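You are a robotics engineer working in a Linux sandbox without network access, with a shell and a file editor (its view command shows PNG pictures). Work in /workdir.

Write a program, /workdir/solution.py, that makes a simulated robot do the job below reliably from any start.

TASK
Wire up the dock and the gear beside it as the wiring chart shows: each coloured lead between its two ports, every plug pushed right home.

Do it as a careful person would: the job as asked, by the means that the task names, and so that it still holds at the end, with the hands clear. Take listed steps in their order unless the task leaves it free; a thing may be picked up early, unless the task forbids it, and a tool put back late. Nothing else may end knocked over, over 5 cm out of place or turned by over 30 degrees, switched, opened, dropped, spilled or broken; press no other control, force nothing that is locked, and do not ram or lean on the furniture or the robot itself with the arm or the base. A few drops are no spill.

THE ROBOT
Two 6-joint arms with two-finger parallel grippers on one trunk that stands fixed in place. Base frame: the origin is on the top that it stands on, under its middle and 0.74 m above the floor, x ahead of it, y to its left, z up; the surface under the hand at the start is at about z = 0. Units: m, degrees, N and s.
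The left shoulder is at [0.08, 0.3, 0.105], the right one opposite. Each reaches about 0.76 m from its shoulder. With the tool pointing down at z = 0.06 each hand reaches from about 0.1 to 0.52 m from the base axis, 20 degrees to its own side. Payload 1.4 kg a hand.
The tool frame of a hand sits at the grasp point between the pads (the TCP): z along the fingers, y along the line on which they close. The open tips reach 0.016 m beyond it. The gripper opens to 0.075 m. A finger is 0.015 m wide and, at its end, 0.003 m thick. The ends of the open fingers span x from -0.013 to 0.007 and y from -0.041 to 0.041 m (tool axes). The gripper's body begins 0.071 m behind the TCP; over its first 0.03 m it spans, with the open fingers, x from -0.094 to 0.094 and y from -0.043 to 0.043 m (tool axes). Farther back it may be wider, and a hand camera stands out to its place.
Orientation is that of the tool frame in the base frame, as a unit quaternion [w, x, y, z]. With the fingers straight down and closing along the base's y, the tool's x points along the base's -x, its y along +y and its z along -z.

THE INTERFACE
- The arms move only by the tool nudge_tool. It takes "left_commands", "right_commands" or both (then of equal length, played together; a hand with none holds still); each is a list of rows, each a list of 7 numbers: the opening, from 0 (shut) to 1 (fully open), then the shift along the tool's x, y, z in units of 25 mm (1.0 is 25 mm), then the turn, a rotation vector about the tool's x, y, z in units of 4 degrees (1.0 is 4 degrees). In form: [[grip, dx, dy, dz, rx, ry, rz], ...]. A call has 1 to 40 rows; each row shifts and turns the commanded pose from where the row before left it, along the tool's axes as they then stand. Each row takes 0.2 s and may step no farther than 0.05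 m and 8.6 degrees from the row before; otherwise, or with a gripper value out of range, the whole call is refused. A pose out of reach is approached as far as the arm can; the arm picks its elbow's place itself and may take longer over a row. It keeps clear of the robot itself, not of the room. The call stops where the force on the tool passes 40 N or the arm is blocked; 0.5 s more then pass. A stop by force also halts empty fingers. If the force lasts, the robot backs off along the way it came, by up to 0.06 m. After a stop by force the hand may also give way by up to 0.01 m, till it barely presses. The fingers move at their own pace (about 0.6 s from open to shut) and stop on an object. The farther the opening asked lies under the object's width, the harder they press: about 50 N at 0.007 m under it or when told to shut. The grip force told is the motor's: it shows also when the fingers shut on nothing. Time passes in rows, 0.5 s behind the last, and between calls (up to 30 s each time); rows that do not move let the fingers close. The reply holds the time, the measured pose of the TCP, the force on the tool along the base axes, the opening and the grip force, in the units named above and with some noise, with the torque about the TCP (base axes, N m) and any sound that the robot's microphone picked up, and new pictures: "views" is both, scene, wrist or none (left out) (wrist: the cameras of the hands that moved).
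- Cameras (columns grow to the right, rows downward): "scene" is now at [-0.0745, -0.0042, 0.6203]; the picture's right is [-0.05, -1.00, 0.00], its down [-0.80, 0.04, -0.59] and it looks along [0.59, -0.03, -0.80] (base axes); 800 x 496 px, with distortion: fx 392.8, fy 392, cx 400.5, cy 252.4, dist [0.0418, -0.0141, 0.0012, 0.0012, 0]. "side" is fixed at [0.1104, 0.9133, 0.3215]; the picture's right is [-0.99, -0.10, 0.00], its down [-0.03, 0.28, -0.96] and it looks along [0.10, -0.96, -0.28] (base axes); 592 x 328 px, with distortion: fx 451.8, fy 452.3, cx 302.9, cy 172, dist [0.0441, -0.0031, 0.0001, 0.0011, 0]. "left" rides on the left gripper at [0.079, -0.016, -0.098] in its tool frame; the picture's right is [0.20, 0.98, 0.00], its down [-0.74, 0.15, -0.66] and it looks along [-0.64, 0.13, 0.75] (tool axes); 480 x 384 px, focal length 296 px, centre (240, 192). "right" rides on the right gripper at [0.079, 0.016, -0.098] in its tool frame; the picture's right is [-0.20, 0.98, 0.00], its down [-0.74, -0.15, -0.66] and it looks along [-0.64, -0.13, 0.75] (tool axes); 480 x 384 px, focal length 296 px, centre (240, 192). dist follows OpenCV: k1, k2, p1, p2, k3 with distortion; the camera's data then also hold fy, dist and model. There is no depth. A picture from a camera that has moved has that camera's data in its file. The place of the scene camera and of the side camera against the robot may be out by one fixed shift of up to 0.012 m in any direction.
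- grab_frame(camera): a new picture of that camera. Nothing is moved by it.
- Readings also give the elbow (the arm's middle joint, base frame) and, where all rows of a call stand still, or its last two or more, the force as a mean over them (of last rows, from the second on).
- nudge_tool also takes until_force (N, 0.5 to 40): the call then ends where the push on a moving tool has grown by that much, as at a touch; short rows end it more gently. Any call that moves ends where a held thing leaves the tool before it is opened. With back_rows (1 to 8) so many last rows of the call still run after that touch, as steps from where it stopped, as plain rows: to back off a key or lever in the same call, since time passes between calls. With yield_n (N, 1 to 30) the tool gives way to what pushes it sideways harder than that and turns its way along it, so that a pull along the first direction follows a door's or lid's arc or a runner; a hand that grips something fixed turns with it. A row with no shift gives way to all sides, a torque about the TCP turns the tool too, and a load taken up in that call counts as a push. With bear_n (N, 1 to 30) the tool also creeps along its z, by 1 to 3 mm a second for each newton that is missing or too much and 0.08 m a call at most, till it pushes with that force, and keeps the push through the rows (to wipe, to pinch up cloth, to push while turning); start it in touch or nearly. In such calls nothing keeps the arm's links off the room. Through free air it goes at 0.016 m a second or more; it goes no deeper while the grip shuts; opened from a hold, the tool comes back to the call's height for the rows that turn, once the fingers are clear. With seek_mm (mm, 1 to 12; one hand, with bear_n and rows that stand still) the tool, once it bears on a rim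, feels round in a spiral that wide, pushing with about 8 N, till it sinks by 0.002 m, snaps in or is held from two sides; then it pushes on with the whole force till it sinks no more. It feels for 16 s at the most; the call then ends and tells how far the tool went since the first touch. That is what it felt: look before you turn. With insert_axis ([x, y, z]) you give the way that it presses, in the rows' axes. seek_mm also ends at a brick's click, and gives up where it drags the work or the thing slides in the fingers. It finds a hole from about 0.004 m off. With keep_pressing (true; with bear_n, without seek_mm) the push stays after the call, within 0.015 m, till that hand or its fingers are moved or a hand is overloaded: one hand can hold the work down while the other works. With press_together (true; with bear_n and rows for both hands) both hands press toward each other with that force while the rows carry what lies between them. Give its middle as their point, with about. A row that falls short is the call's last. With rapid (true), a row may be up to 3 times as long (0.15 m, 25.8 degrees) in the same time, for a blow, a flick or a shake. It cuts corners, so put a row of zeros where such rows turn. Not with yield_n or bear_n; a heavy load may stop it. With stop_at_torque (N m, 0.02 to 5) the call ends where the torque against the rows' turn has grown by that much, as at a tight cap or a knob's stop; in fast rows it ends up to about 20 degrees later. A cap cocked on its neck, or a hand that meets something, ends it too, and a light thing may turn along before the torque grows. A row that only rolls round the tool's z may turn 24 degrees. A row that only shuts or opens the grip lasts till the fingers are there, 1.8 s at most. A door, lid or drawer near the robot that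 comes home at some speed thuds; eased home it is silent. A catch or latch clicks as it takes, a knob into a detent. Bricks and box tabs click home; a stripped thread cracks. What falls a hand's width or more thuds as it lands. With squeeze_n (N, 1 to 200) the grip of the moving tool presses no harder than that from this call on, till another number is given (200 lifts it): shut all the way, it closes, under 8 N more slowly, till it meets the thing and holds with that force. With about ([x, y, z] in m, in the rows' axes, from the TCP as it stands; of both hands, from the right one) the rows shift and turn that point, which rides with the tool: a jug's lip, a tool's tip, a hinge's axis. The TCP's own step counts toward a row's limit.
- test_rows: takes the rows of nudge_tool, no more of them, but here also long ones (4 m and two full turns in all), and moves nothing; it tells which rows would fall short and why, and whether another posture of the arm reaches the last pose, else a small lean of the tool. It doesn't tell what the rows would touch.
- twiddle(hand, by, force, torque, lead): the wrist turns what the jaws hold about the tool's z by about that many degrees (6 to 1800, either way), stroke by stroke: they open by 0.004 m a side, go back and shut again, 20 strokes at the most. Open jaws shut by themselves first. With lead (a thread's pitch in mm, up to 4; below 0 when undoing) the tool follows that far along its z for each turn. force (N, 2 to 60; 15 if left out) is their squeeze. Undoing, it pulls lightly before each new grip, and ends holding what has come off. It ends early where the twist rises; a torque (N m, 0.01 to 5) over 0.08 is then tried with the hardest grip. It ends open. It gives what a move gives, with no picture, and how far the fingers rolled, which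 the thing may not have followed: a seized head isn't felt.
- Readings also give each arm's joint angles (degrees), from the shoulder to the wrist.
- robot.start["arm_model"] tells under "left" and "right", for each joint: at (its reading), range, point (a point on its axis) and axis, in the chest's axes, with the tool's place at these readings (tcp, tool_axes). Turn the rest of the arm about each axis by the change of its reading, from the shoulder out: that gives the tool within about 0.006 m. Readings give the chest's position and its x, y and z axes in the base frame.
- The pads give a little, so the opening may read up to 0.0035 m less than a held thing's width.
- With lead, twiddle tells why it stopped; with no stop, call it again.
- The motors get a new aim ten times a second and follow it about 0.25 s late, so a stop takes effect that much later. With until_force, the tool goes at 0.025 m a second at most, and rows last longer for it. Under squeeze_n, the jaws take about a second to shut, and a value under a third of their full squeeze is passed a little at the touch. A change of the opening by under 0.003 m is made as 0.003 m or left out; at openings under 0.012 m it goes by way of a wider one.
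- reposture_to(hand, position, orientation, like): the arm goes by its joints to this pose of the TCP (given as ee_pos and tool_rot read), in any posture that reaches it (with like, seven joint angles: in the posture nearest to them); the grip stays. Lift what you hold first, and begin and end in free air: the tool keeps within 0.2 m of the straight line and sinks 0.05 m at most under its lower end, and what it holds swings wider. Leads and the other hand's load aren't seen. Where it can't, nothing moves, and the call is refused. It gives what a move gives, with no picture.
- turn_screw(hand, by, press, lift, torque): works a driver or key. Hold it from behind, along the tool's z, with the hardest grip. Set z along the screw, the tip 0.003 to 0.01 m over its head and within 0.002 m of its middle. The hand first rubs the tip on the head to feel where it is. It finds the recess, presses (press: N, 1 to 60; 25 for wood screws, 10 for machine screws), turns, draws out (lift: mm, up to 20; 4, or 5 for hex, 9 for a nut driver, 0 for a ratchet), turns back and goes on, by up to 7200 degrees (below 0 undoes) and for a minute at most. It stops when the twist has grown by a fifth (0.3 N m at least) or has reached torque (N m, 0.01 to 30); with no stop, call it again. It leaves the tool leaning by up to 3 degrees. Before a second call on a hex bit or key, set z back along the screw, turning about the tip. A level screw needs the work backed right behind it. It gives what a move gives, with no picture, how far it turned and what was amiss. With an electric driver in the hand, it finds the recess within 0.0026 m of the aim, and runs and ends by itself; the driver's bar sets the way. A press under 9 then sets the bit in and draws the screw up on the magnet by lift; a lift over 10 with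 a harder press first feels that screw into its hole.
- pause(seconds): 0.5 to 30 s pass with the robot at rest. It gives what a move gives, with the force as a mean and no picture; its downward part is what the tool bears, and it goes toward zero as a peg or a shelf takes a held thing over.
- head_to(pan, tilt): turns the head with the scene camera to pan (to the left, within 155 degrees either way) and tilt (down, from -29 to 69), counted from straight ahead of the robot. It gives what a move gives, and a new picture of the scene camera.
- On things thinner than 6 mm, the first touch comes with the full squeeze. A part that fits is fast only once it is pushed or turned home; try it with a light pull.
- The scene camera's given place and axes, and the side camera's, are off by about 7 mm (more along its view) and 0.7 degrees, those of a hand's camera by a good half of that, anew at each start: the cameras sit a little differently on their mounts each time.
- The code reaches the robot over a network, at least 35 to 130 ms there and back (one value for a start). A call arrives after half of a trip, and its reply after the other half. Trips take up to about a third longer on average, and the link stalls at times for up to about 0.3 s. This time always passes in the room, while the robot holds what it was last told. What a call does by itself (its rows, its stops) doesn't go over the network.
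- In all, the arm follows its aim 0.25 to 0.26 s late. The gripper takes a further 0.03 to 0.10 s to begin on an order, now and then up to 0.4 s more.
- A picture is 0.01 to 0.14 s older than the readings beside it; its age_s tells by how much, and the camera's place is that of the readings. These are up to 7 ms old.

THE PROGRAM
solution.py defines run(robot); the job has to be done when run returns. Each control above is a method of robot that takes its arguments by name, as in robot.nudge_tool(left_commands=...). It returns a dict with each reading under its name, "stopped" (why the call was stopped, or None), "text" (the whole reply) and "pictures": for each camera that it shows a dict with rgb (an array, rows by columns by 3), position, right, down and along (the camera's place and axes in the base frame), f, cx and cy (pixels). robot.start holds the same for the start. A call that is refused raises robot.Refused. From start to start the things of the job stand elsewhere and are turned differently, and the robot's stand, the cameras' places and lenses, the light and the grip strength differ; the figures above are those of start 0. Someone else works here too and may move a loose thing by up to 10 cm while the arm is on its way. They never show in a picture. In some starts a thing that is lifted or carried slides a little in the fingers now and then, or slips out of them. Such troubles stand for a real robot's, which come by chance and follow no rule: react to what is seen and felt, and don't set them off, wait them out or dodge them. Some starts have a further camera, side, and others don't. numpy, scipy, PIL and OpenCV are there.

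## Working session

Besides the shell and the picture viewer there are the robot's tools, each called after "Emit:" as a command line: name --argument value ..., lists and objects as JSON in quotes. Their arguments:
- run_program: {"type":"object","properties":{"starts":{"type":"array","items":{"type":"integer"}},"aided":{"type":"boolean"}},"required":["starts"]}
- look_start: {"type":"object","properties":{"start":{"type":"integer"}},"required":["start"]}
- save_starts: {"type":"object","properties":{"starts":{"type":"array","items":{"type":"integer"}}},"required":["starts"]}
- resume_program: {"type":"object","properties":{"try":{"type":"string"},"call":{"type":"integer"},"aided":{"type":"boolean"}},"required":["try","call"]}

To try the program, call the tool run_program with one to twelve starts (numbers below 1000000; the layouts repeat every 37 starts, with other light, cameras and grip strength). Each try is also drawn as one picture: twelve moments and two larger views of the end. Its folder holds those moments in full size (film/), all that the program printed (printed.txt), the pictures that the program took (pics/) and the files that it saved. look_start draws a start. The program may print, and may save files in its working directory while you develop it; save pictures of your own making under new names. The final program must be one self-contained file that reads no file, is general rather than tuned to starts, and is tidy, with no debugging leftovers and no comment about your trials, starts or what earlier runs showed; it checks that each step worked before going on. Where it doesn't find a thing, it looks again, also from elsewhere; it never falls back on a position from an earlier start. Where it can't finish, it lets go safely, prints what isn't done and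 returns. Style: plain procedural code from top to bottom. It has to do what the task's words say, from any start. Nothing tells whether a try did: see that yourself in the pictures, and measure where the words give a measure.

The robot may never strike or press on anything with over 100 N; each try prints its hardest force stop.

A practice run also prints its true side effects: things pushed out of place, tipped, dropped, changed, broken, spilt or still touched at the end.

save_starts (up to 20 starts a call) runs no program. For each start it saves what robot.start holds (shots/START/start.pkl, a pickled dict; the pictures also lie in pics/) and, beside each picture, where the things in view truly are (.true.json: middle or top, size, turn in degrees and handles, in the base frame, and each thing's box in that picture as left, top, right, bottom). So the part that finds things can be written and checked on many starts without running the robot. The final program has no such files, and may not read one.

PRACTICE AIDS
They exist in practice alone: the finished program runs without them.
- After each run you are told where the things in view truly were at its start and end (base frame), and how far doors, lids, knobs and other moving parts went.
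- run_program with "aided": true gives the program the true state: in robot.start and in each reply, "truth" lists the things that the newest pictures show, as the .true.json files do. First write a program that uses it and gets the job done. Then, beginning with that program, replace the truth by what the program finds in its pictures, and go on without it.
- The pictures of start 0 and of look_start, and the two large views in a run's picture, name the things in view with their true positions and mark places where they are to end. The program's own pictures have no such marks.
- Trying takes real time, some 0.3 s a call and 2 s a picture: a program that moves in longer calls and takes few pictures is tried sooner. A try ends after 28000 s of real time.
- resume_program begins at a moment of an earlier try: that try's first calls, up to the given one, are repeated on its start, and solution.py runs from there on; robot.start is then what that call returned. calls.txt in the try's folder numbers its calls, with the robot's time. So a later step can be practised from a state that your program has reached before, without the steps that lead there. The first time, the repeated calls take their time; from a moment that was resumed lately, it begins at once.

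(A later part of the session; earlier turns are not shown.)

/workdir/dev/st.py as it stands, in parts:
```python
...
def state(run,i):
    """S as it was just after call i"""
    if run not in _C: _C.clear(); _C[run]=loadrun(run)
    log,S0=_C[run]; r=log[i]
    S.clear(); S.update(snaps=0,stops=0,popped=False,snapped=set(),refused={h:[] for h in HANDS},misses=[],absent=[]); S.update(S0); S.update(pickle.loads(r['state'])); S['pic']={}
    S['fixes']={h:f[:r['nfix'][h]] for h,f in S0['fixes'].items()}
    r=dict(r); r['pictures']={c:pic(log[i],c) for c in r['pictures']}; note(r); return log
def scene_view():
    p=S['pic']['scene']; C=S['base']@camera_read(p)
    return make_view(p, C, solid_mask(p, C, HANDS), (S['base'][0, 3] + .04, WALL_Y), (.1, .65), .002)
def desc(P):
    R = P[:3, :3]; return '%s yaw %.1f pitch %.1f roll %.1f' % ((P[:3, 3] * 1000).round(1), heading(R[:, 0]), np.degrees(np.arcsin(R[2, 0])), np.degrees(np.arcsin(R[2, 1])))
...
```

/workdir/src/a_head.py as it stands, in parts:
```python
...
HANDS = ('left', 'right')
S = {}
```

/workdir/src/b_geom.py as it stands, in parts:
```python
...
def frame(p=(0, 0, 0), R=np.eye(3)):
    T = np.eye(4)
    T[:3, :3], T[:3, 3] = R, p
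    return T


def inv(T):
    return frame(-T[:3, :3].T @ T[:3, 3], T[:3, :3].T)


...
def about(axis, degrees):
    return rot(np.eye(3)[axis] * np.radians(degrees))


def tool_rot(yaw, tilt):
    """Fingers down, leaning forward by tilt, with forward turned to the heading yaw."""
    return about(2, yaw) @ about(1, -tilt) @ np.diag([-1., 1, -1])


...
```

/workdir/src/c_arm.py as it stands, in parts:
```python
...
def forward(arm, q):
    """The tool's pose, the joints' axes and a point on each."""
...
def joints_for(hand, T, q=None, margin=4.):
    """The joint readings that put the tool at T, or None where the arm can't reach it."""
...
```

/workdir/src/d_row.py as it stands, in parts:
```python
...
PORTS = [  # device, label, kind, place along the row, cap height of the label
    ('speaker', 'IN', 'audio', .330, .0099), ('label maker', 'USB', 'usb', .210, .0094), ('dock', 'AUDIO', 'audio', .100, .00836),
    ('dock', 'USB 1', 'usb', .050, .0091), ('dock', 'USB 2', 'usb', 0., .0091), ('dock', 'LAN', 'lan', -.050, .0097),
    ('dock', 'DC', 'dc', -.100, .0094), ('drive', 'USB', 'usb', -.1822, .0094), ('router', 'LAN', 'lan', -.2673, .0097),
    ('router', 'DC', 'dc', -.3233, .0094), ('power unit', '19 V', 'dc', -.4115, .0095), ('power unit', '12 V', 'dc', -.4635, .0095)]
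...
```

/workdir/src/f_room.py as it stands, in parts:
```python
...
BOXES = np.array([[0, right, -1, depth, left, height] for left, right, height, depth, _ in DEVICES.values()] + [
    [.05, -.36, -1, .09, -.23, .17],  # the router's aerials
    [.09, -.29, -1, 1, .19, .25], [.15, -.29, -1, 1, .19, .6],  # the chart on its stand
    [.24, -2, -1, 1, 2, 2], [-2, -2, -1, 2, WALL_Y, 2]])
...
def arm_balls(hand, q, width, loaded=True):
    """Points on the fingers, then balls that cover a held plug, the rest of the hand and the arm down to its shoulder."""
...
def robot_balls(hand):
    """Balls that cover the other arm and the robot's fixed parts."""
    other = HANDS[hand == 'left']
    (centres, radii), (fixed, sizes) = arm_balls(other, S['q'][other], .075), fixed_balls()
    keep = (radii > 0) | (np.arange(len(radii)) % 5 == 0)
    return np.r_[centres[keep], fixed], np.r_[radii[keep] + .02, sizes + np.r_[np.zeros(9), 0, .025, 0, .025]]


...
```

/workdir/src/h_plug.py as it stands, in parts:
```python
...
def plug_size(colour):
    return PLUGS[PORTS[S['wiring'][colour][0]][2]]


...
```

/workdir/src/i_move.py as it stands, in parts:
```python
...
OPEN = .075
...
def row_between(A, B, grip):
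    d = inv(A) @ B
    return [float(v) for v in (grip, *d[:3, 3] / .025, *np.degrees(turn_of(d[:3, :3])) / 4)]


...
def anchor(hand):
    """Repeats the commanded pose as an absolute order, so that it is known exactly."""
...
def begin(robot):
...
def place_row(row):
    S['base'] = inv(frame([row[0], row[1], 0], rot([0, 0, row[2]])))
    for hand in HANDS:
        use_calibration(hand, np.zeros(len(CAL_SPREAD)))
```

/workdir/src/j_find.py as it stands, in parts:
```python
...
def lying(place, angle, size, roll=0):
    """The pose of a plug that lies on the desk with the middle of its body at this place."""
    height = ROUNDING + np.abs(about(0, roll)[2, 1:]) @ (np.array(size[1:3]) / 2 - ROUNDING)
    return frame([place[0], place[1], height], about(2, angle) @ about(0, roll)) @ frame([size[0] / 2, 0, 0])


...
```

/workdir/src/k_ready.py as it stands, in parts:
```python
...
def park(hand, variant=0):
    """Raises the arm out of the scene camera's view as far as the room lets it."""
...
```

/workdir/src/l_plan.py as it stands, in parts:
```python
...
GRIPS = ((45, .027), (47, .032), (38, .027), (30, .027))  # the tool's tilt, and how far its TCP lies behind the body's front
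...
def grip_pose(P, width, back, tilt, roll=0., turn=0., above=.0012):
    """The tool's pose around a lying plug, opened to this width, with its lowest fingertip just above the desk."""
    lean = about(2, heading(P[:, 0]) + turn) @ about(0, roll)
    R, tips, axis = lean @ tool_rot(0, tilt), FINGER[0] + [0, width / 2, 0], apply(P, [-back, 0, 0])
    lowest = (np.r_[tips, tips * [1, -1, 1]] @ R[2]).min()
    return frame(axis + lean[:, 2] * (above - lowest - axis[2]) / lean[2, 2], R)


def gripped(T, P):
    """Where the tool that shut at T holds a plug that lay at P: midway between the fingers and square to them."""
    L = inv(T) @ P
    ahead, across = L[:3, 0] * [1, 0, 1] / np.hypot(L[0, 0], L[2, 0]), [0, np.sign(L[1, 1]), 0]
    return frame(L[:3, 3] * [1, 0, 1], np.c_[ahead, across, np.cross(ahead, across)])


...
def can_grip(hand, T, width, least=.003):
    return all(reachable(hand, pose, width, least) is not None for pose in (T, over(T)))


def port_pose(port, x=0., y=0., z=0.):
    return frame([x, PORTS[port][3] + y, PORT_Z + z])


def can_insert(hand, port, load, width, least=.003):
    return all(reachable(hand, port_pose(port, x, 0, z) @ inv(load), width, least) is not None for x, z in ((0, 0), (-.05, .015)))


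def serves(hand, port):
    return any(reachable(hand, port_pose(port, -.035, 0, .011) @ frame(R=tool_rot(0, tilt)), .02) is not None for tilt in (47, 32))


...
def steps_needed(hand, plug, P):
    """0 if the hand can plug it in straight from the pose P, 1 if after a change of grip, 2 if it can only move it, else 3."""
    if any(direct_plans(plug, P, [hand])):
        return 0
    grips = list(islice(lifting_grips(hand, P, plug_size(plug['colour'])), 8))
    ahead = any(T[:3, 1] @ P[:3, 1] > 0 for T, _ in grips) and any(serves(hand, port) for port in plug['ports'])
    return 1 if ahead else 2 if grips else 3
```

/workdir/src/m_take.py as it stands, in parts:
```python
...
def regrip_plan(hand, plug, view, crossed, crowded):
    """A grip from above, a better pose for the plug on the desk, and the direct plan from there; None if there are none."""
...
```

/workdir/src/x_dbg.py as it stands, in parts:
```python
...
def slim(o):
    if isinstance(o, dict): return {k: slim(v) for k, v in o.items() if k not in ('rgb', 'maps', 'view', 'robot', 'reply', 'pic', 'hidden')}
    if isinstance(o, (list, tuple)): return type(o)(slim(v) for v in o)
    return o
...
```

Emit:
run_program --starts '[1,3,10,13,14,16,18,19,22,24,25,28]'

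```text
start 1: the program ran to its end; ended at 7613 s after 45753 calls; force stops 1, the hardest at 40 N; side effects: none; picture: runs/046_start1/film.png
truly, at the start (base frame, m): green lead middle [0.266, 0.15, 0.003]; green plug middle [0.212, 0.289, 0.006], turned 11.0 degrees; green plug middle [0.265, 0.292, 0.006], turned 11.0 degrees; blue lead middle [0.369, 0.146, 0.003]; blue plug middle [0.312, 0.28, 0.006], turned 14.0 degrees; blue plug middle [0.364, 0.285, 0.006], turned 14.0 degrees; red lead middle [0.363, -0.157, 0.003]; red plug middle [0.286, -0.041, 0.006], turned 34.0 degrees; red plug middle [0.334, -0.019, 0.006], turned 34.0 degrees; yellow lead middle [0.261, -0.132, 0.003]; yellow plug middle [0.168, -0.015, 0.007], turned 29.0 degrees; yellow plug middle [0.217, 0.003, 0.007], turned 29.0 degrees; black lead middle [0.287, -0.477, 0.003]; black plug middle [0.26, -0.333, 0.007], turned 0.0 degrees; black plug middle [0.312, -0.34, 0.007], turned 1.0 degrees; purple lead middle [0.215, -0.387, 0.003]
truly, at the end (base frame, m): green lead middle [0.219, 0.082, 0.009]; green plug middle [0.184, 0.009, 0.007], turned 175.0 degrees; green plug middle [0.408, 0.115, 0.03], turned -90.0 degrees; blue lead middle [0.271, 0.136, 0.011]; blue plug middle [0.405, 0.225, 0.03], turned -89.0 degrees; blue plug middle [0.405, 0.066, 0.029], turned -92.0 degrees; red lead middle [0.292, -0.104, 0.009]; red plug middle [0.405, 0.015, 0.03], turned -90.0 degrees; red plug middle [0.405, -0.167, 0.03], turned -90.0 degrees; yellow lead middle [0.298, -0.116, 0.011]; yellow plug middle [0.405, -0.033, 0.03], turned -96.0 degrees; yellow plug middle [0.408, -0.252, 0.03], turned -90.0 degrees; black lead middle [0.303, -0.214, 0.014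]; black plug middle [0.404, -0.084, 0.03], turned -93.0 degrees; black plug middle [0.405, -0.395, 0.03], turned -93.0 degrees; purple lead middle [0.269, -0.38, 0.011]
Not done: the green lead is not in the IN port of the speaker

start 3: the program ran to its end; ended at 949 s after 727 calls; force stops 0; side effects: none; picture: runs/046_start3/film.png
truly, at the start (base frame, m): green lead middle [0.385, 0.005, 0.003]; green plug middle [0.369, 0.124, 0.006], turned 30.0 degrees; green plug middle [0.418, 0.144, 0.006], turned 30.0 degrees; blue lead middle [0.289, 0.261, 0.003]; blue plug middle [0.353, 0.394, 0.006], turned -35.0 degrees; blue plug middle [0.39, 0.357, 0.006], turned -35.0 degrees; red lead middle [0.391, -0.224, 0.003]; red plug middle [0.393, -0.098, 0.006], turned 15.0 degrees; red plug middle [0.445, -0.092, 0.006], turned 15.0 degrees; yellow lead middle [0.176, -0.288, 0.003]; yellow plug middle [0.196, -0.141, 0.007], turned -18.0 degrees; yellow plug middle [0.243, -0.164, 0.007], turned -18.0 degrees; black lead middle [0.185, -0.455, 0.003]; black plug middle [0.221, -0.312, 0.007], turned -24.0 degrees; black plug middle [0.266, -0.341, 0.007], turned -24.0 degrees; purple lead middle [0.389, -0.458, 0.003]
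truly, at the end (base frame, m): green lead middle [0.331, 0.152, 0.012]; green plug middle [0.458, 0.245, 0.03], turned -90.0 degrees; green plug middle [0.458, 0.015, 0.03], turned -90.0 degrees; blue lead middle [0.32, 0.04, 0.012]; blue plug middle [0.455, 0.125, 0.03], turned -90.0 degrees; blue plug middle [0.456, -0.035, 0.03], turned -90.0 degrees; red lead middle [0.331, -0.209, 0.013]; red plug middle [0.455, -0.085, 0.03], turned -89.0 degrees; red plug middle [0.455, -0.267, 0.03], turned -90.0 degrees; yellow lead middle [0.326, -0.24, 0.014]; yellow plug middle [0.458, -0.135, 0.03], turned -90.0 degrees; yellow plug middle [0.457, -0.352, 0.03], turned -90.0 degrees; black lead middle [0.34, -0.343, 0.012]; black plug middle [0.456, -0.185, 0.03], turned -89.0 degrees; black plug middle [0.456, -0.496, 0.03], turned -90.0 degrees; purple lead middle [0.346, -0.534, 0.011]

start 10: the program ran to its end; ended at 786 s after 603 calls; force stops 0; side effects: none; picture: runs/046_start10/film.png
truly, at the start (base frame, m): green lead middle [0.297, 0.313, 0.003]; green plug middle [0.323, 0.46, 0.006], turned -20.0 degrees; green plug middle [0.369, 0.435, 0.006], turned -20.0 degrees; blue lead middle [0.176, 0.289, 0.003]; blue plug middle [0.142, 0.431, 0.006], turned 4.0 degrees; blue plug middle [0.194, 0.427, 0.006], turned 4.0 degrees; red lead middle [0.37, -0.081, 0.003]; red plug middle [0.364, 0.035, 0.006], turned 22.0 degrees; red plug middle [0.415, 0.047, 0.006], turned 22.0 degrees; yellow lead middle [0.161, -0.052, 0.003]; yellow plug middle [0.199, 0.092, 0.007], turned -25.0 degrees; yellow plug middle [0.243, 0.063, 0.007], turned -25.0 degrees; black lead middle [0.198, -0.286, 0.003]; black plug middle [0.18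, -0.141, 0.007], turned -3.0 degrees; black plug middle [0.231, -0.151, 0.007], turned -3.0 degrees; purple lead middle [0.357, -0.323, 0.003]
truly, at the end (base frame, m): green lead middle [0.327, 0.325, 0.013]; green plug middle [0.458, 0.445, 0.03], turned -90.0 degrees; green plug middle [0.458, 0.215, 0.03], turned -90.0 degrees; blue lead middle [0.32, 0.238, 0.014]; blue plug middle [0.455, 0.325, 0.031], turned -90.0 degrees; blue plug middle [0.455, 0.165, 0.03], turned -90.0 degrees; red lead middle [0.331, 0.043, 0.011]; red plug middle [0.455, 0.115, 0.03], turned -90.0 degrees; red plug middle [0.455, -0.067, 0.03], turned -90.0 degrees; yellow lead middle [0.325, -0.051, 0.013]; yellow plug middle [0.458, 0.065, 0.03], turned -90.0 degrees; yellow plug middle [0.458, -0.152, 0.03], turned -90.0 degrees; black lead middle [0.34, -0.145, 0.013]; black plug middle [0.456, 0.015, 0.03], turned -90.0 degrees; black plug middle [0.456, -0.296, 0.03], turned -90.0 degrees; purple lead middle [0.319, -0.287, 0.011]

start 13: the program ran to its end; ended at 969 s after 745 calls; force stops 1, the hardest at 40 N; side effects: none; picture: runs/046_start13/film.png
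truly, at the start (base frame, m): green lead middle [0.345, 0.381, 0.003]; green plug middle [0.389, 0.523, 0.006], turned -27.0 degrees; green plug middle [0.432, 0.493, 0.006], turned -27.0 degrees; blue lead middle [0.204, 0.329, 0.003]; blue plug middle [0.133, 0.462, 0.006], turned 6.0 degrees; blue plug middle [0.185, 0.459, 0.006], turned 6.0 degrees; red lead middle [0.348, 0.048, 0.003]; red plug middle [0.321, 0.171, 0.006], turned 20.0 degrees; red plug middle [0.373, 0.18, 0.006], turned 20.0 degrees; yellow lead middle [0.244, 0.07, 0.003]; yellow plug middle [0.192, 0.211, 0.007], turned 4.0 degrees; yellow plug middle [0.244, 0.207, 0.007], turned 4.0 degrees; black lead middle [0.182, -0.179, 0.003]; black plug middle [0.228, -0.039, 0.007], turned -28.0 degrees; black plug middle [0.27, -0.071, 0.007], turned -28.0 degrees; purple lead middle [0.41, -0.184, 0.003]
truly, at the end (base frame, m): green lead middle [0.326, 0.425, 0.013]; green plug middle [0.458, 0.545, 0.03], turned -90.0 degrees; green plug middle [0.458, 0.315, 0.03], turned -90.0 degrees; blue lead middle [0.328, 0.314, 0.011]; blue plug middle [0.455, 0.425, 0.03], turned -90.0 degrees; blue plug middle [0.455, 0.265, 0.03], turned -90.0 degrees; red lead middle [0.331, 0.136, 0.012]; red plug middle [0.455, 0.215, 0.03], turned -90.0 degrees; red plug middle [0.455, 0.033, 0.03], turned -90.0 degrees; yellow lead middle [0.326, 0.046, 0.014]; yellow plug middle [0.458, 0.165, 0.03], turned -90.0 degrees; yellow plug middle [0.457, -0.052, 0.03], turned -90.0 degrees; black lead middle [0.34, -0.042, 0.012]; black plug middle [0.456, 0.115, 0.03], turned -90.0 degrees; black plug middle [0.456, -0.196, 0.03], turned -90.0 degrees; purple lead middle [0.332, -0.19, 0.012]

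start 14: the program ran to its end; ended at 1560 s after 1070 calls; force stops 0; side effects: none; picture: runs/046_start14/film.png
truly, at the start (base frame, m): green lead middle [0.368, 0.005, 0.003]; green plug middle [0.322, 0.147, 0.006], turned 8.0 degrees; green plug middle [0.375, 0.147, 0.006], turned 8.0 degrees; blue lead middle [0.139, -0.008, 0.003]; blue plug middle [0.196, 0.126, 0.006], turned -33.0 degrees; blue plug middle [0.236, 0.091, 0.006], turned -33.0 degrees; red lead middle [0.37, -0.396, 0.003]; red plug middle [0.372, -0.258, 0.006], turned -11.0 degrees; red plug middle [0.42, -0.259, 0.006], turned -15.0 degrees; yellow lead middle [0.284, -0.335, 0.003]; yellow plug middle [0.246, -0.189, 0.007], turned 6.0 degrees; yellow plug middle [0.299, -0.197, 0.007], turned 4.0 degrees; black lead middle [0.159, -0.518, 0.003]; black plug middle [0.145, -0.372, 0.007], turned -4.0 degrees; black plug middle [0.196, -0.384, 0.007], turned -4.0 degrees; purple lead middle [0.433, -0.659, 0.003]
truly, at the end (base frame, m): green lead middle [0.327, 0.02, 0.013]; green plug middle [0.458, 0.145, 0.03], turned -90.0 degrees; green plug middle [0.458, -0.085, 0.03], turned -90.0 degrees; blue lead middle [0.32, -0.058, 0.012]; blue plug middle [0.455, 0.025, 0.03], turned -90.0 degrees; blue plug middle [0.455, -0.135, 0.03], turned -90.0 degrees; red lead middle [0.326, -0.301, 0.012]; red plug middle [0.455, -0.185, 0.03], turned -90.0 degrees; red plug middle [0.455, -0.367, 0.03], turned -90.0 degrees; yellow lead middle [0.33, -0.338, 0.016]; yellow plug middle [0.457, -0.235, 0.03], turned -90.0 degrees; yellow plug middle [0.458, -0.452, 0.03], turned 90.0 degrees; black lead middle [0.401, -0.451, 0.017]; black plug middle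 [0.456, -0.596, 0.03], turned -90.0 degrees; black plug middle [0.455, -0.285, 0.03], turned -89.0 degrees; purple lead middle [0.32, -0.577, 0.01]

start 16: the program ran to its end; ended at 1262 s after 933 calls; force stops 1, the hardest at 40 N; side effects: none; picture: runs/046_start16/film.png
truly, at the start (base frame, m): green lead middle [0.43, 0.47, 0.003]; green plug middle [0.376, 0.601, 0.006], turned 25.0 degrees; green plug middle [0.426, 0.615, 0.006], turned 25.0 degrees; blue lead middle [0.204, 0.334, 0.003]; blue plug middle [0.146, 0.468, 0.006], turned 13.0 degrees; blue plug middle [0.199, 0.473, 0.006], turned 13.0 degrees; red lead middle [0.334, 0.061, 0.003]; red plug middle [0.355, 0.206, 0.006], turned -18.0 degrees; red plug middle [0.401, 0.183, 0.006], turned -18.0 degrees; yellow lead middle [0.183, 0.083, 0.003]; yellow plug middle [0.252, 0.215, 0.007], turned -37.0 degrees; yellow plug middle [0.288, 0.178, 0.007], turned -37.0 degrees; black lead middle [0.335, -0.266, 0.003]; black plug middle [0.309, -0.122, 0.007], turned 0.0 degrees; black plug middle [0.361, -0.13, 0.007], turned 0.0 degrees; purple lead middle [0.435, -0.26, 0.003]
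truly, at the end (base frame, m): green lead middle [0.331, 0.437, 0.013]; green plug middle [0.458, 0.545, 0.03], turned -90.0 degrees; green plug middle [0.458, 0.315, 0.03], turned -90.0 degrees; blue lead middle [0.322, 0.33, 0.013]; blue plug middle [0.455, 0.425, 0.03], turned -90.0 degrees; blue plug middle [0.455, 0.265, 0.03], turned -90.0 degrees; red lead middle [0.33, 0.09, 0.014]; red plug middle [0.455, 0.215, 0.03], turned -90.0 degrees; red plug middle [0.455, 0.033, 0.03], turned -90.0 degrees; yellow lead middle [0.326, 0.06, 0.014]; yellow plug middle [0.458, 0.165, 0.03], turned -90.0 degrees; yellow plug middle [0.457, -0.052, 0.03], turned -90.0 degrees; black lead middle [0.341, -0.048, 0.011]; black plug middle [0.456, 0.115, 0.03], turned -90.0 degrees; black plug middle [0.456, -0.196, 0.03], turned -91.0 degrees; purple lead middle [0.319, -0.181, 0.01]

start 18: the program ran to its end; ended at 1081 s after 876 calls; force stops 0; side effects: none; picture: runs/046_start18/film.png
truly, at the start (base frame, m): green lead middle [0.329, 0.164, 0.003]; green plug middle [0.4, 0.296, 0.006], turned -38.0 degrees; green plug middle [0.436, 0.257, 0.006], turned -38.0 degrees; blue lead middle [0.165, 0.102, 0.003]; blue plug middle [0.154, 0.248, 0.006], turned -6.0 degrees; blue plug middle [0.205, 0.235, 0.006], turned -6.0 degrees; red lead middle [0.441, -0.154, 0.003]; red plug middle [0.404, -0.027, 0.006], turned 27.0 degrees; red plug middle [0.454, -0.011, 0.006], turned 26.0 degrees; yellow lead middle [0.22, -0.19, 0.003]; yellow plug middle [0.203, -0.038, 0.007], turned -16.0 degrees; yellow plug middle [0.251, -0.06, 0.007], turned -16.0 degrees; black lead middle [0.138, -0.416, 0.003]; black plug middle [0.137, -0.269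, 0.007], turned -10.0 degrees; black plug middle [0.187, -0.286, 0.007], turned -10.0 degrees; purple lead middle [0.32, -0.52, 0.003]
truly, at the end (base frame, m): green lead middle [0.326, 0.126, 0.014]; green plug middle [0.458, 0.245, 0.03], turned -90.0 degrees; green plug middle [0.458, 0.015, 0.03], turned -90.0 degrees; blue lead middle [0.32, 0.039, 0.013]; blue plug middle [0.455, 0.125, 0.031], turned -89.0 degrees; blue plug middle [0.456, -0.035, 0.03], turned -90.0 degrees; red lead middle [0.361, -0.208, 0.014]; red plug middle [0.455, -0.085, 0.03], turned -90.0 degrees; red plug middle [0.456, -0.267, 0.03], turned -90.0 degrees; yellow lead middle [0.332, -0.265, 0.014]; yellow plug middle [0.458, -0.135, 0.03], turned -90.0 degrees; yellow plug middle [0.457, -0.352, 0.03], turned -90.0 degrees; black lead middle [0.34, -0.343, 0.013]; black plug middle [0.456, -0.185, 0.03], turned -90.0 degrees; black plug middle [0.456, -0.496, 0.03], turned -90.0 degrees; purple lead middle [0.319, -0.481, 0.011]

start 19: the program ran to its end; ended at 782 s after 594 calls; force stops 0; side effects: none; picture: runs/046_start19/film.png
truly, at the start (base frame, m): green lead middle [0.296, 0.341, 0.003]; green plug middle [0.344, 0.483, 0.006], turned -26.0 degrees; green plug middle [0.385, 0.451, 0.006], turned -30.0 degrees; blue lead middle [0.236, 0.31, 0.004]; red lead middle [0.374, -0.07, 0.003]; red plug middle [0.358, 0.075, 0.006], turned -4.0 degrees; red plug middle [0.409, 0.064, 0.006], turned -4.0 degrees; yellow lead middle [0.225, 0.038, 0.003]; yellow plug middle [0.209, 0.189, 0.007], turned -22.0 degrees; yellow plug middle [0.254, 0.162, 0.007], turned -22.0 degrees; black lead middle [0.202, -0.196, 0.003]; black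 plug middle [0.151, -0.059, 0.007], turned 10.0 degrees; black plug middle [0.204, -0.057, 0.007], turned 10.0 degrees; purple lead middle [0.442, -0.322, 0.003]; purple plug middle [0.4, -0.192, 0.007], turned 25.0 degrees; purple plug middle [0.451, -0.177, 0.007], turned 25.0 degrees
truly, at the end (base frame, m): green lead middle [0.326, 0.326, 0.012]; green plug middle [0.458, 0.445, 0.03], turned -89.0 degrees; green plug middle [0.458, 0.215, 0.03], turned -90.0 degrees; blue lead middle [0.326, 0.223, 0.011]; blue plug middle [0.455, 0.325, 0.029], turned -90.0 degrees; blue plug middle [0.455, 0.165, 0.03], turned -90.0 degrees; red lead middle [0.323, 0.018, 0.012]; red plug middle [0.455, 0.115, 0.03], turned -90.0 degrees; red plug middle [0.455, -0.067, 0.03], turned -90.0 degrees; yellow lead middle [0.328, -0.062, 0.013]; yellow plug middle [0.457, 0.065, 0.03], turned -90.0 degrees; yellow plug middle [0.458, -0.152, 0.03], turned -90.0 degrees; black lead middle [0.339, -0.142, 0.015]; black plug middle [0.456, 0.015, 0.03], turned -89.0 degrees; black plug middle [0.456, -0.296, 0.03], turned -90.0 degrees; purple lead middle [0.322, -0.254, 0.012]

start 22: the program ran to its end; ended at 1049 s after 898 calls; force stops 0; side effects: none; picture: runs/046_start22/film.png
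truly, at the start (base frame, m): green lead middle [0.355, 0.096, 0.003]; green plug middle [0.382, 0.243, 0.006], turned -20.0 degrees; green plug middle [0.428, 0.217, 0.006], turned -20.0 degrees; blue lead middle [0.141, 0.084, 0.003]; blue plug middle [0.164, 0.229, 0.006], turned -19.0 degrees; blue plug middle [0.211, 0.204, 0.006], turned -19.0 degrees; red lead middle [0.309, -0.228, 0.006]; red plug middle [0.335, -0.084, 0.006], turned -15.0 degrees; red plug middle [0.379, -0.11, 0.006], turned -27.0 degrees; yellow lead middle [0.222, -0.183, 0.003]; yellow plug middle [0.218, -0.034, 0.007], turned -6.0 degrees; yellow plug middle [0.268, -0.051, 0.007], turned -8.0 degrees; black lead middle [0.119, -0.452, 0.003]; black plug middle [0.159, -0.311, 0.007], turned -26.0 degrees; black plug middle [0.202, -0.34, 0.007], turned -26.0 degrees; purple lead middle [0.294, -0.487, 0.003]
truly, at the end (base frame, m): green lead middle [0.326, 0.125, 0.013]; green plug middle [0.458, 0.245, 0.03], turned -89.0 degrees; green plug middle [0.458, 0.015, 0.03], turned -90.0 degrees; blue lead middle [0.32, 0.042, 0.012]; blue plug middle [0.456, 0.125, 0.03], turned -90.0 degrees; blue plug middle [0.455, -0.035, 0.03], turned -90.0 degrees; red lead middle [0.322, -0.181, 0.012]; red plug middle [0.455, -0.085, 0.03], turned -90.0 degrees; red plug middle [0.455, -0.267, 0.03], turned -90.0 degrees; yellow lead middle [0.325, -0.243, 0.012]; yellow plug middle [0.457, -0.135, 0.03], turned -90.0 degrees; yellow plug middle [0.458, -0.352, 0.03], turned -90.0 degrees; black lead middle [0.374, -0.357, 0.013]; black plug middle [0.455, -0.496, 0.031], turned -90.0 degrees; black plug middle [0.456, -0.185, 0.03], turned -90.0 degrees; purple lead middle [0.319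, -0.487, 0.011]

start 24: the program ran to its end; ended at 886 s after 616 calls; force stops 0; side effects: none; picture: runs/046_start24/film.png
truly, at the start (base frame, m): green lead middle [0.332, 0.325, 0.003]; green plug middle [0.389, 0.463, 0.006], turned -32.0 degrees; green plug middle [0.429, 0.428, 0.006], turned -32.0 degrees; blue lead middle [0.191, 0.322, 0.003]; blue plug middle [0.235, 0.462, 0.006], turned -27.0 degrees; blue plug middle [0.278, 0.431, 0.006], turned -27.0 degrees; red lead middle [0.37, 0.032, 0.003]; red plug middle [0.351, 0.178, 0.006], turned -3.0 degrees; red plug middle [0.403, 0.167, 0.006], turned -3.0 degrees; yellow lead middle [0.274, -0.037, 0.003]; yellow plug middle [0.242, 0.108, 0.007], turned 2.0 degrees; yellow plug middle [0.294, 0.103, 0.007], turned 2.0 degrees; black lead middle [0.187, -0.235, 0.003]; black plug middle [0.145, -0.095, 0.007], turned 7.0 degrees; black plug middle [0.197, -0.097, 0.007], turned 7.0 degrees; purple lead middle [0.368, -0.33, 0.003]
truly, at the end (base frame, m): green lead middle [0.326, 0.325, 0.014]; green plug middle [0.458, 0.445, 0.03], turned -89.0 degrees; green plug middle [0.458, 0.215, 0.03], turned -90.0 degrees; blue lead middle [0.32, 0.236, 0.012]; blue plug middle [0.455, 0.325, 0.03], turned -88.0 degrees; blue plug middle [0.455, 0.165, 0.03], turned -90.0 degrees; red lead middle [0.343, 0.008, 0.014]; red plug middle [0.455, 0.115, 0.03], turned -90.0 degrees; red plug middle [0.455, -0.067, 0.03], turned -90.0 degrees; yellow lead middle [0.33, -0.058, 0.013]; yellow plug middle [0.457, 0.065, 0.03], turned -90.0 degrees; yellow plug middle [0.457, -0.152, 0.03], turned -90.0 degrees; black lead middle [0.34, -0.144, 0.014]; black plug middle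 [0.456, 0.015, 0.03], turned -90.0 degrees; black plug middle [0.456, -0.296, 0.03], turned -90.0 degrees; purple lead middle [0.319, -0.284, 0.011]

start 25: the program ran to its end; ended at 833 s after 617 calls; force stops 0; side effects: none; picture: runs/046_start25/film.png
truly, at the start (base frame, m): green lead middle [0.41, 0.316, 0.003]; green plug middle [0.346, 0.451, 0.006], turned 16.0 degrees; green plug middle [0.398, 0.457, 0.006], turned 16.0 degrees; blue lead middle [0.201, 0.291, 0.003]; blue plug middle [0.219, 0.429, 0.006], turned 4.0 degrees; red lead middle [0.325, -0.1, 0.003]; red plug middle [0.328, 0.046, 0.006], turned -11.0 degrees; red plug middle [0.377, 0.028, 0.006], turned -11.0 degrees; yellow lead middle [0.193, -0.037, 0.003]; yellow plug middle [0.188, 0.112, 0.007], turned -10.0 degrees; yellow plug middle [0.238, 0.095, 0.007], turned -9.0 degrees; black lead middle [0.172, -0.18, 0.004]; black plug middle [0.142, -0.033, 0.007], turned -7.0 degrees; black plug middle [0.192, -0.049, 0.007], turned 12.0 degrees; purple lead middle [0.405, -0.319, 0.003]; purple plug middle [0.358, -0.185, 0.007], turned 18.0 degrees
truly, at the end (base frame, m): green lead middle [0.395, 0.312, 0.013]; green plug middle [0.458, 0.445, 0.03], turned -90.0 degrees; green plug middle [0.458, 0.215, 0.03], turned -90.0 degrees; blue lead middle [0.328, 0.223, 0.011]; blue plug middle [0.455, 0.325, 0.03], turned -90.0 degrees; blue plug middle [0.455, 0.165, 0.03], turned -90.0 degrees; red lead middle [0.322, 0.018, 0.011]; red plug middle [0.455, 0.115, 0.03], turned -90.0 degrees; red plug middle [0.455, -0.067, 0.03], turned -90.0 degrees; yellow lead middle [0.325, -0.049, 0.014]; yellow plug middle [0.458, 0.065, 0.03],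 turned -90.0 degrees; yellow plug middle [0.458, -0.152, 0.03], turned -90.0 degrees; black lead middle [0.339, -0.142, 0.014]; black plug middle [0.456, 0.015, 0.03], turned -90.0 degrees; black plug middle [0.456, -0.296, 0.03], turned -90.0 degrees; purple lead middle [0.319, -0.275, 0.011]

start 28: the program ran to its end; ended at 1960 s after 1120 calls; force stops 1, the hardest at 40 N; side effects: none; picture: runs/046_start28/film.png
truly, at the start (base frame, m): green lead middle [0.385, 0.393, 0.003]; green plug middle [0.362, 0.54, 0.006], turned -1.0 degrees; green plug middle [0.414, 0.532, 0.006], turned -1.0 degrees; blue lead middle [0.234, 0.351, 0.003]; blue plug middle [0.156, 0.475, 0.006], turned 22.0 degrees; blue plug middle [0.207, 0.488, 0.006], turned 22.0 degrees; red lead middle [0.349, 0.092, 0.003]; red plug middle [0.36, 0.205, 0.006], turned -1.0 degrees; red plug middle [0.412, 0.196, 0.006], turned -1.0 degrees; yellow lead middle [0.228, 0.052, 0.003]; yellow plug middle [0.252, 0.199, 0.007], turned -19.0 degrees; yellow plug middle [0.298, 0.174, 0.007], turned -19.0 degrees; black lead middle [0.354, -0.07, 0.003]; black plug middle [0.361, 0.077, 0.007], turned -12.0 degrees; black plug middle [0.41, 0.058, 0.007], turned -14.0 degrees; purple lead middle [0.441, -0.183, 0.003]
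truly, at the end (base frame, m): green lead middle [0.347, 0.411, 0.013]; green plug middle [0.458, 0.545, 0.03], turned -90.0 degrees; green plug middle [0.458, 0.315, 0.03], turned -90.0 degrees; blue lead middle [0.328, 0.325, 0.012]; blue plug middle [0.455, 0.425, 0.03], turned -90.0 degrees; blue plug middle [0.455, 0.265, 0.03], turned -90.0 degrees; red lead middle [0.339, 0.129, 0.014]; red plug middle [0.455, 0.215, 0.03], turned -90.0 degrees; red plug middle [0.455, 0.033, 0.03], turned -90.0 degrees; yellow lead middle [0.37, 0.036, 0.017]; yellow plug middle [0.458, -0.052, 0.03], turned -90.0 degrees; yellow plug middle [0.458, 0.165, 0.03], turned -90.0 degrees; black lead middle [0.377, -0.066, 0.022]; black plug middle [0.455, -0.195, 0.03], turned -94.0 degrees; black plug middle [0.403, -0.125, 0.012], turned -133.0 degrees; purple lead middle [0.332, -0.131, 0.01]
Not done: the black lead is not in the DC port of the dock
```

```bash
cd /workdir; sed -i 's/if g is None or g>.0018/if g is None or g>.0009/' an; wc -l runs/046_start1/dbg.txt; ./an 46_1 | cut -c1-420 | head -20; awk '{print $4}' runs/046_start1/calls.txt | sort | uniq -c
```

```text
467 runs/046_start1/dbg.txt
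== 046_start1 plain 7
95 purple(-214,-238,77) Lr96 t120 BLOCK118 inr9T@120p1
230 yellow(-213,-1,118) Lr231c0x46 t015 DRAG(-154,-103,118) Lr240(-146,-93,116)c0x85 t150 inr8T@266p1
342 blue(-106,157,90) Ll343 t171 F40352 R171 inl1T@375p1
429 green(-190,247,64) Ll430 PASS- t015 DRAG(-212,185,68) Ll440(-190,230,52) t108 PASS(-169,316,-90) Ll450(-139,332,4) PASS- t015 DRAG(-174,282,66) Ll459(-147,261,26) t108 PASS(-151,340,-90) Ll469(-123,353,0) PASS- t015 DRAG(-150,305,75) Ll479(-110,263,7) t108 PASS(-171,286,-90) Ll489(-136,300,-6) PASS- t018 DRAG(-163,265,70)
502 green(-130,220,8) Ll505 t108 PASS(-169,316,-90) Ll515(-141,331,-1) PASS- t021 DRAG(-203,199,70) Ll524(-172,168,9)c93 t111 PASS(-151,340,-90) Ll534(-116,351,-12) PASS- t015 DRAG(-150,308,66) Ll544(-116,259,-1) t111 PASS(-171,314,90) Ll554(-156,303,44)c5 PASS- t015 DRAG(-181,251,70) Ll563(-186,253,67) t111 PASS(-139,312,-90)
577 green(-112,328,-2) Ll580c11 PASS- t015 DRAG(-144,279,68) Ll590(-109,235,3) t111 PASS(-151,342,-90) Ll600(-120,357,-3) PASS- t015 DRAG(-149,309,72) Ll610(-111,266,4) t108 PASS(-135,278,-90) Ll620(-107,288,-19) PASS- t012 DRAG(-107,288,-19) Ll627(-104,301,-4) t111 PASS(-177,288,90) Ll637(-160,284,45)c1 PASS- t015 DRAG(-186,233,68)
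650 black(-165,-326,87) Lr651c46x14x18 t015 DRAG(-132,-384,126) Lr661(-82,-363,60) t117 inr6T@686p1
692 green(-170,220,33) Lr693 PASS- t018 DRAG(-210,180,46) Lr702(-209,172,39) PASS- t009 DRAG(-209,172,39) Lr709(-206,173,39) PASS- t015 DRAG(-224,113,82) Lr718(-203,98,47) PASS- t021 DRAG(-248,50,47) Lr727(-267,75,69) PASS- t012 DRAG(-267,75,69) Lr734(-268,77,73) PASS- t015 DRAG(-287,13,73) Lr743(-309,20,94) t108 PASS(-105,-186,-90)
757 green(-118,-169,-96) Lr760c27 PASS- t021 DRAG(-104,-10,-91) Lr769(-69,-27,-44)c43 t018 PASS- t000 DRAG(-69,-27,-44) Lr782(-96,-47,-75)c8 PASS- t030 DRAG(-112,16,-76) Lr791(-137,6,-87)c0x55 t000 DRAG(-137,6,-87) Lr798(-162,13,-118) PASS- t000 DRAG(-162,13,-118) Lr805(-161,22,-116) PASS- t021 DRAG(-192,31,5) Lr815(-266,-19,-121)c9 PASS- t024 DRAG(-239,24,-122)
826 green(-232,20,-121) Ll829c1 t111 PASS(-171,314,90) Ll839(-154,275,11) PASS- t018 DRAG(-186,228,67) Ll849(-146,174,2)c72 t108 PASS(-139,312,-90) Ll859(-115,314,-28) PASS- t015 DRAG(-122,354,-100) Ll869(-55,389,-6) t108 PASS(-141,310,90) Ll879(-127,290,24) PASS- t015 DRAG(-170,265,32) Ll888(-160,246,13) t108 PASS(-121,336,-90)
902 green(-99,342,-9) Ll905 PASS- t015 DRAG(-131,294,64) Ll915(-101,233,-13) t108 PASS(-149,302,90) Ll925(-129,262,15) PASS- t021 DRAG(-173,244,25) Ll934(-161,223,3) t108 PASS(-119,276,-90) Ll944(-98,275,-33) PASS- t012 DRAG(-98,275,-33) Ll951(-94,280,-25) t111 PASS(-169,278,90) Ll961(-151,249,23) PASS- t021 DRAG(-188,216,48)
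974 green(-174,187,13) Lr977 PASS- t024 DRAG(-264,131,33) Lr986(-257,126,32) PASS- t021 DRAG(-257,69,103) Lr996(-196,45,20) PASS- t018 DRAG(-244,-19,59) Lr1006(-218,67,34)c4 PASS- t015 DRAG(-246,31,58) Lr1015(-229,35,32) PASS- t021 DRAG(-284,0,33) Lr1024(-291,32,61) PASS- t018 DRAG(-280,-34,108) Lr1034(-273,52,57) PASS- DRAG-
1039 green(-279,51,56) Lr1042 PASS- DRAG-
1045 green(-275,49,56) Lr1046 PASS- DRAG-
1051 green(-276,51,57) Ll1052 PASS- t012 DRAG(-271,51,56) Ll1059(-274,52,58) t111 PASS(-121,336,-90) Ll1069(-106,368,107) PASS- t021 DRAG(-109,307,81) Ll1078(-123,313,96) t108 PASS(-159,258,-90) Ll1088(-123,257,-4) PASS- t000 DRAG(-123,257,-4) Ll1095(-118,261,-4) t108 PASS(-113,324,90) Ll1105(-100,315,50)c1 PASS- t012 DRAG(-100,315,50)
1116 green(-106,314,49) Ll1119 t108 PASS(-93,324,-90) Ll1129(-64,319,-23) PASS- t015 DRAG(-125,344,-22) Ll1138(-112,363,16) t111 PASS(-97,354,-90) Ll1148(-70,357,-16) PASS- t018 DRAG(-129,360,1) Ll1157(-126,360,5) t108 PASS(-139,224,-90) Ll1167(-123,219,-63) PASS- t018 DRAG(-153,279,-62) Ll1176(-125,292,-15) t108 PASS(-165,234,90)
1188 green(-158,222,47) Lr1189 PASS- t024 DRAG(-198,187,33) Lr1198(-207,195,48) PASS- t027 DRAG(-225,133,80) Lr1207(-203,119,45) PASS- t015 DRAG(-250,72,45) Lr1216(-250,82,48) t108 PASS(-83,-172,-90) Lr1226(-87,-166,-92)c2x84x88x92x96 PASS- t018 DRAG(-84,-72,-92) Lr1235(-97,-90,-96)c27 PASS- t048 DRAG(-116,8,-76) Lr1244(-120,12,-85) PASS- t060 DRAG(-166,38,-15)
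     26 head_to
   1169 nudge_tool
     59 reposture_to
  44499 test_rows
```

```bash
cd /workdir; cat > dev/q8.py <<'EOF'
exec(open('/workdir/dev/st.py').read())
log=state('46_1',429); view=scene_view()
print([S['arm'][h]['points'][0] for h in HANDS], S['home'], {h:len(S['refused'][h]) for h in HANDS})
asks=[0]
def robot_allows(hand,q):
    d=np.linalg.norm(arm_balls(hand, q, OPEN, False)[0][:-10, :2] - S['arm'][hand]['points'][0, :2], axis=1).min()
    asks[0]+=d<.135; return d>LIM
for LIM in (0,.135):
  for i,(x,y,a) in ((430,(-180,247,64)),(440,(-190,230,52)),(450,(-139,332,4))):
    state('46_1',i); plug=dict(colour='green',ports=[0],P=lying((x/1e3,y/1e3),a,plug_size('green'))); asks[0]=0; t=time.time()
    r=regrip_plan('left',plug,view,False,False)
    print(LIM,i,'serves',serves('left',0),'steps',steps_needed('left',plug,plug['P']),r and desc(r[2]),asks,round(time.time()-t,1))
    for tilt,back in GRIPS:
        T=grip_pose(plug['P'],.023,back,tilt); load=gripped(T,plug['P']); q=joints_for('left',port_pose(0,-.05,0,.015)@inv(load))
        print('   ',tilt,can_grip('left',T,.023),can_insert('left',0,load,.017,.0035),q is not None and np.linalg.norm(arm_balls('left', q, OPEN, False)[0][:-10, :2] - S['arm']['left']['points'][0, :2], axis=1).min().round(3))
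EOF
python3 dev/q8.py; awk '$1>=395 && $1<=432' runs/046_start1/dbg.txt | cut -c1-160; sed -n '425,440p' runs/046_start1/calls.txt
```

```text
[array([-0.3601,  0.2841,  0.0642]), array([-0.3679, -0.3166,  0.0615])] {1, 2, 3, 4, 5, 7, 8, 9, 10, 11} {'left': 0, 'right': 0}
0 430 serves True steps 1 None [np.int64(392)] 4.2
    45 True False 0.147
    47 False False 0.142
    38 True False 0.15
    30 True False 0.156
0 440 serves True steps 1 None [np.int64(402)] 4.0
    45 True False 0.147
    47 True False 0.142
    38 True False 0.15
    30 True False 0.156
0 450 serves True steps 1 None [np.int64(323)] 4.3
    45 False False 0.147
    47 False False 0.142
    38 False False 0.15
    30 False False 0.156
0.135 430 serves True steps 1 None [np.int64(236)] 3.4
    45 False False 0.147
    47 False False 0.142
    38 False False 0.15
    30 False False 0.156
0.135 440 serves True steps 1 None [np.int64(250)] 3.4
    45 False False 0.147
    47 False False 0.142
    38 False False 0.15
    30 False False 0.156
0.135 450 serves True steps 1 None [np.int64(190)] 4.0
    45 False False 0.147
    47 False False 0.142
    38 False False 0.15
    30 False False 0.156
396 rear_rise left green -> 0.0027 tilt 30.1 tcp in plug [-27.2   0.   12.4] t 584 
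398   sight True [-0.9 -1.1 -0.2]
402   feel [-9.7  2.7  5.2] [ 4.3  0.8 13.5] [ 5.7  1.1 14.5] [ 6.7  1.4 15.2] [ 3.7  1.  16.1] True
403   sight True [-0.  -0.  -0.3]
406   peck 0.0 0.3 [-6.7  2.8 -0. ] [-2.   0.5  0.7] [-0.4 -0.  -0.5] [1.2 0.6 1. ] [-12.   2.   0.]
411   peck 0.0 -0.7 [-6.6  2.7 -1. ] [-2.2  0.3 -2. ] [-1.  -0.5 -2.1] [ 0.8 -0.1 -1.4] [-12.   5.  -3.]
416   peck 0.0 1.3 [-6.4  0.6  1.3] [-1.9  2.1 -0.1] [1.5 0.  1.3] [5.3 0.6 2.9] [-11.   3.  -5.]
423   push True [9.8 1.4 4.5] [12.5  2.   4.9] [17.2  2.2  5.7] [19.3  3.   6.3] [17.6  2.6  4.4] [14.   1.2  2.9] [13.2  1.2  2.7]
423 plug_in left green 2 -> True  t 615 
426 look_at_port 2 -> -0.0004  t 620 
429 choose_plug -> green [-190.2  247.7    6. ] yaw 64.5 pitch 0.0 roll 0.0 sure 0.95 [0] t 625 
430 look_closely left -> green [-186.7  247.8    6. ] yaw 65.6 pitch 0.0 roll 0.0 sure 1.07 clutter 0 t 630 
430 pass_on left 0 -> None  t 630 cpu 98.6
425 564.6 s test_rows
426 564.6 s test_rows
427 564.7 s test_rows
428 564.8 s test_rows
429 564.9 s test_rows
430 564.9 s test_rows
431 565.0 s test_rows
432 565.1 s test_rows
433 565.1 s test_rows
434 565.2 s test_rows
435 565.3 s test_rows
436 565.4 s test_rows
437 565.5 s test_rows
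438 566.7 s nudge_tool
439 568.2 s nudge_tool
440 569.2 s nudge_tool
```

```bash
cd /workdir; cat > dev/q8.py <<'EOF'
exec(open('/workdir/dev/st.py').read())
def parts(hand,q,width,floor=-.01):
    centres, radii = arm_balls(hand, q, width, False)
    plugged = [[-.055, PORTS[n][3] - .009, -1, 0, PORTS[n][3] + .009, .038] for n in S['home']]
    boxes = np.r_[BOXES, np.reshape(plugged, (-1, 6))]
    out = np.maximum(boxes[:, :3] - centres[:, None], centres[:, None] - boxes[:, 3:])
    room = (np.linalg.norm(np.maximum(out, 0), axis=2) + np.minimum(out.max(2), 0))-radii[:,None]
    balls, sizes = robot_balls(hand)
    body = (cdist(centres[:-4], np.r_[balls, centres[-3:]]) - np.r_[sizes, radii[-3:] - .015]-radii[:-4,None])[:-2]
    return 'room',room.min().round(4),[int(v) for v in np.unravel_index(room.argmin(),room.shape)],len(centres),'body',body.min().round(4),[int(v) for v in np.unravel_index(body.argmin(),body.shape)],body.shape,'floor',(centres[:,2]-radii).min().round(4)
for run,i in (('46_1',430),('46_10',500),('42_11',430)):
    state(run,i); print(run,S['cal']['left'].round(3))
    P=lying((-.18,.247),64,plug_size('green'))
    for tilt,back in GRIPS[:4:3]:
        T=grip_pose(P,.023,back,tilt); load=gripped(T,P)
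        for x,z in ((0,0),(-.05,.015)):
            q=joints_for('left',port_pose(0,x,0,z)@inv(load)); print(tilt,x,q is not None and np.degrees(q).round(0),q is not None and parts('left',q,.017))
EOF
python3 dev/q8.py
```

```text
46_1 [ 0.005  0.009 -0.001 -0.    -0.02  -0.005  0.     0.011  0.009 -0.011  0.002 -0.005 -0.002  0.001  0.    -0.003  0.001 -0.002  0.006  0.002  0.006]
45 0 [-10.  -8. 142.   3.  83.  -7.] ('room', np.float64(-0.0014), [47, 0], 130, 'body', np.float64(0.0161), [123, 59], (124, 62), 'floor', np.float64(0.0252))
45 -0.05 [-13. -23. 148.  12.  81.  -9.] ('room', np.float64(0.047), [49, 0], 130, 'body', np.float64(0.0069), [123, 59], (124, 62), 'floor', np.float64(0.0402))
30 0 [ -9.   1. 126.  24.  86.  -7.] ('room', np.float64(-0.0184), [42, 0], 130, 'body', np.float64(0.0391), [123, 59], (124, 62), 'floor', np.float64(0.0252))
30 -0.05 [-11. -12. 133.  30.  85.  -9.] ('room', np.float64(0.0207), [49, 0], 130, 'body', np.float64(0.0288), [123, 59], (124, 62), 'floor', np.float64(0.0402))
46_10 [ 0.011 -0.01  -0.003  0.    -0.022  0.002 -0.004  0.015  0.009  0.008 -0.025  0.007 -0.001 -0.001 -0.001  0.003  0.001 -0.     0.007  0.007 -0.003]
45 0 [-26.   8. 124.   5.  74. -20.] ('room', np.float64(-0.0014), [47, 0], 130, 'body', np.float64(0.0407), [123, 59], (124, 62), 'floor', np.float64(0.0252))
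45 -0.05 [-30.  -3. 132.  10.  71. -23.] ('room', np.float64(0.0128), [2, 11], 130, 'body', np.float64(0.0306), [123, 59], (124, 62), 'floor', np.float64(0.0402))
30 0 [-23.  16. 107.  28.  81. -21.] ('room', np.float64(-0.0184), [42, 0], 130, 'body', np.float64(0.0621), [123, 59], (124, 62), 'floor', np.float64(0.0252))
30 -0.05 [-26.   6. 116.  30.  79. -24.] ('room', np.float64(0.0124), [2, 11], 130, 'body', np.float64(0.0514), [123, 59], (124, 62), 'floor', np.float64(0.0402))
42_11 [-0.002 -0.023 -0.002 -0.002 -0.017  0.011 -0.003  0.008 -0.    -0.011  0.025 -0.008 -0.001 -0.     0.     0.    -0.001 -0.002  0.006  0.    -0.001]
45 0 [-11.  -8. 141.   3.  81.  -7.] ('room', np.float64(-0.0014), [47, 0], 130, 'body', np.float64(0.0178), [123, 59], (124, 62), 'floor', np.float64(0.0252))
45 -0.05 [-13. -22. 147.  12.  80.  -9.] ('room', np.float64(0.047), [49, 0], 130, 'body', np.float64(0.0086), [123, 59], (124, 62), 'floor', np.float64(0.0402))
30 0 [ -9.   1. 125.  25.  84.  -8.] ('room', np.float64(-0.0184), [42, 0], 130, 'body', np.float64(0.0408), [123, 59], (124, 62), 'floor', np.float64(0.0252))
30 -0.05 [-11. -11. 132.  30.  83.  -9.] ('room', np.float64(0.0207), [49, 0], 130, 'body', np.float64(0.0306), [123, 59], (124, 62), 'floor', np.float64(0.0402))
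```

```bash
cd /workdir; for d in runs/046_*; do echo -n "$(basename $d | cut -c10-):$(grep -c test_rows $d/calls.txt) "; done; echo; cat > src/t6.py <<'EOF'
def run(robot):
    begin(robot); place_row((.42, .015, 0.))
    for hand in HANDS: anchor(hand); park(hand)
    rng = np.random.default_rng(0); R = []
    while len(R) < 1300:
        hand = HANDS[len(R) % 2]; sh = S['arm'][hand]['points'][0]
        b = rng.uniform(-100, 100); kind = rng.random() < .6
        r = rng.uniform(.2, .36) if kind else rng.uniform(.08, .24)
        T = frame(np.r_[sh[:2], 0] + about(2, b) @ [r, 0, rng.uniform(.012, .06)], tool_rot(b + rng.uniform(-70, 70), rng.uniform(28, 50)) if kind else tool_rot(b + rng.uniform(-115, 115), rng.uniform(-20, 25)) )
        q = joints_for(hand, T)
        if q is None: continue
        high = np.r_[q[0], np.radians([10, 90, 80]), q[4:]]
        poses = [forward(S['told'][hand], joints)[0] for joints in np.r_[np.linspace(S['aim'][hand], high, 5), np.linspace(high, q, 4)[1:]]]
        rows = [row_between(A, B, .3) for A, B in zip(poses, poses[1:])]
        try: text = robot.test_rows(**{hand + '_commands': rows})['text']
        except robot.Refused as e: text = 'REFUSED ' + str(e)
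        R.append((hand, q, text))
    pickle.dump((R, slim(S)), open('self.pkl', 'wb'))
EOF
./mk t6.py; grep -n "def find_row" -A22 src/d_scene.py | tail -8
```

```text
1:44499 10:77 13:86 14:81 16:53 18:179 19:71 22:239 24:27 25:43 28:72 3:70 
23-        xs, ys, turns = (b + s * np.arange(-n, n + 1) for b, s, n in zip(best, steps, counts))
24-        places, top = np.array([(x, y, 0) for x in xs for y in ys]), -1
25-        for turn in turns:
26-            seen = sample(features, project(pic, C, places[:, None] + points @ rot([0, 0, turn]).T)).reshape(len(places), -1, 2)
27-            seen = seen - seen.mean(1, keepdims=True)
28-            score = ((seen * expected).sum(1) / (np.linalg.norm(seen, axis=1) + 1) / np.linalg.norm(expected, axis=0)).mean(1)
29-            if score.max() > top:
30-                top, best = score.max(), np.r_[places[score.argmax(), :2], turn]
```

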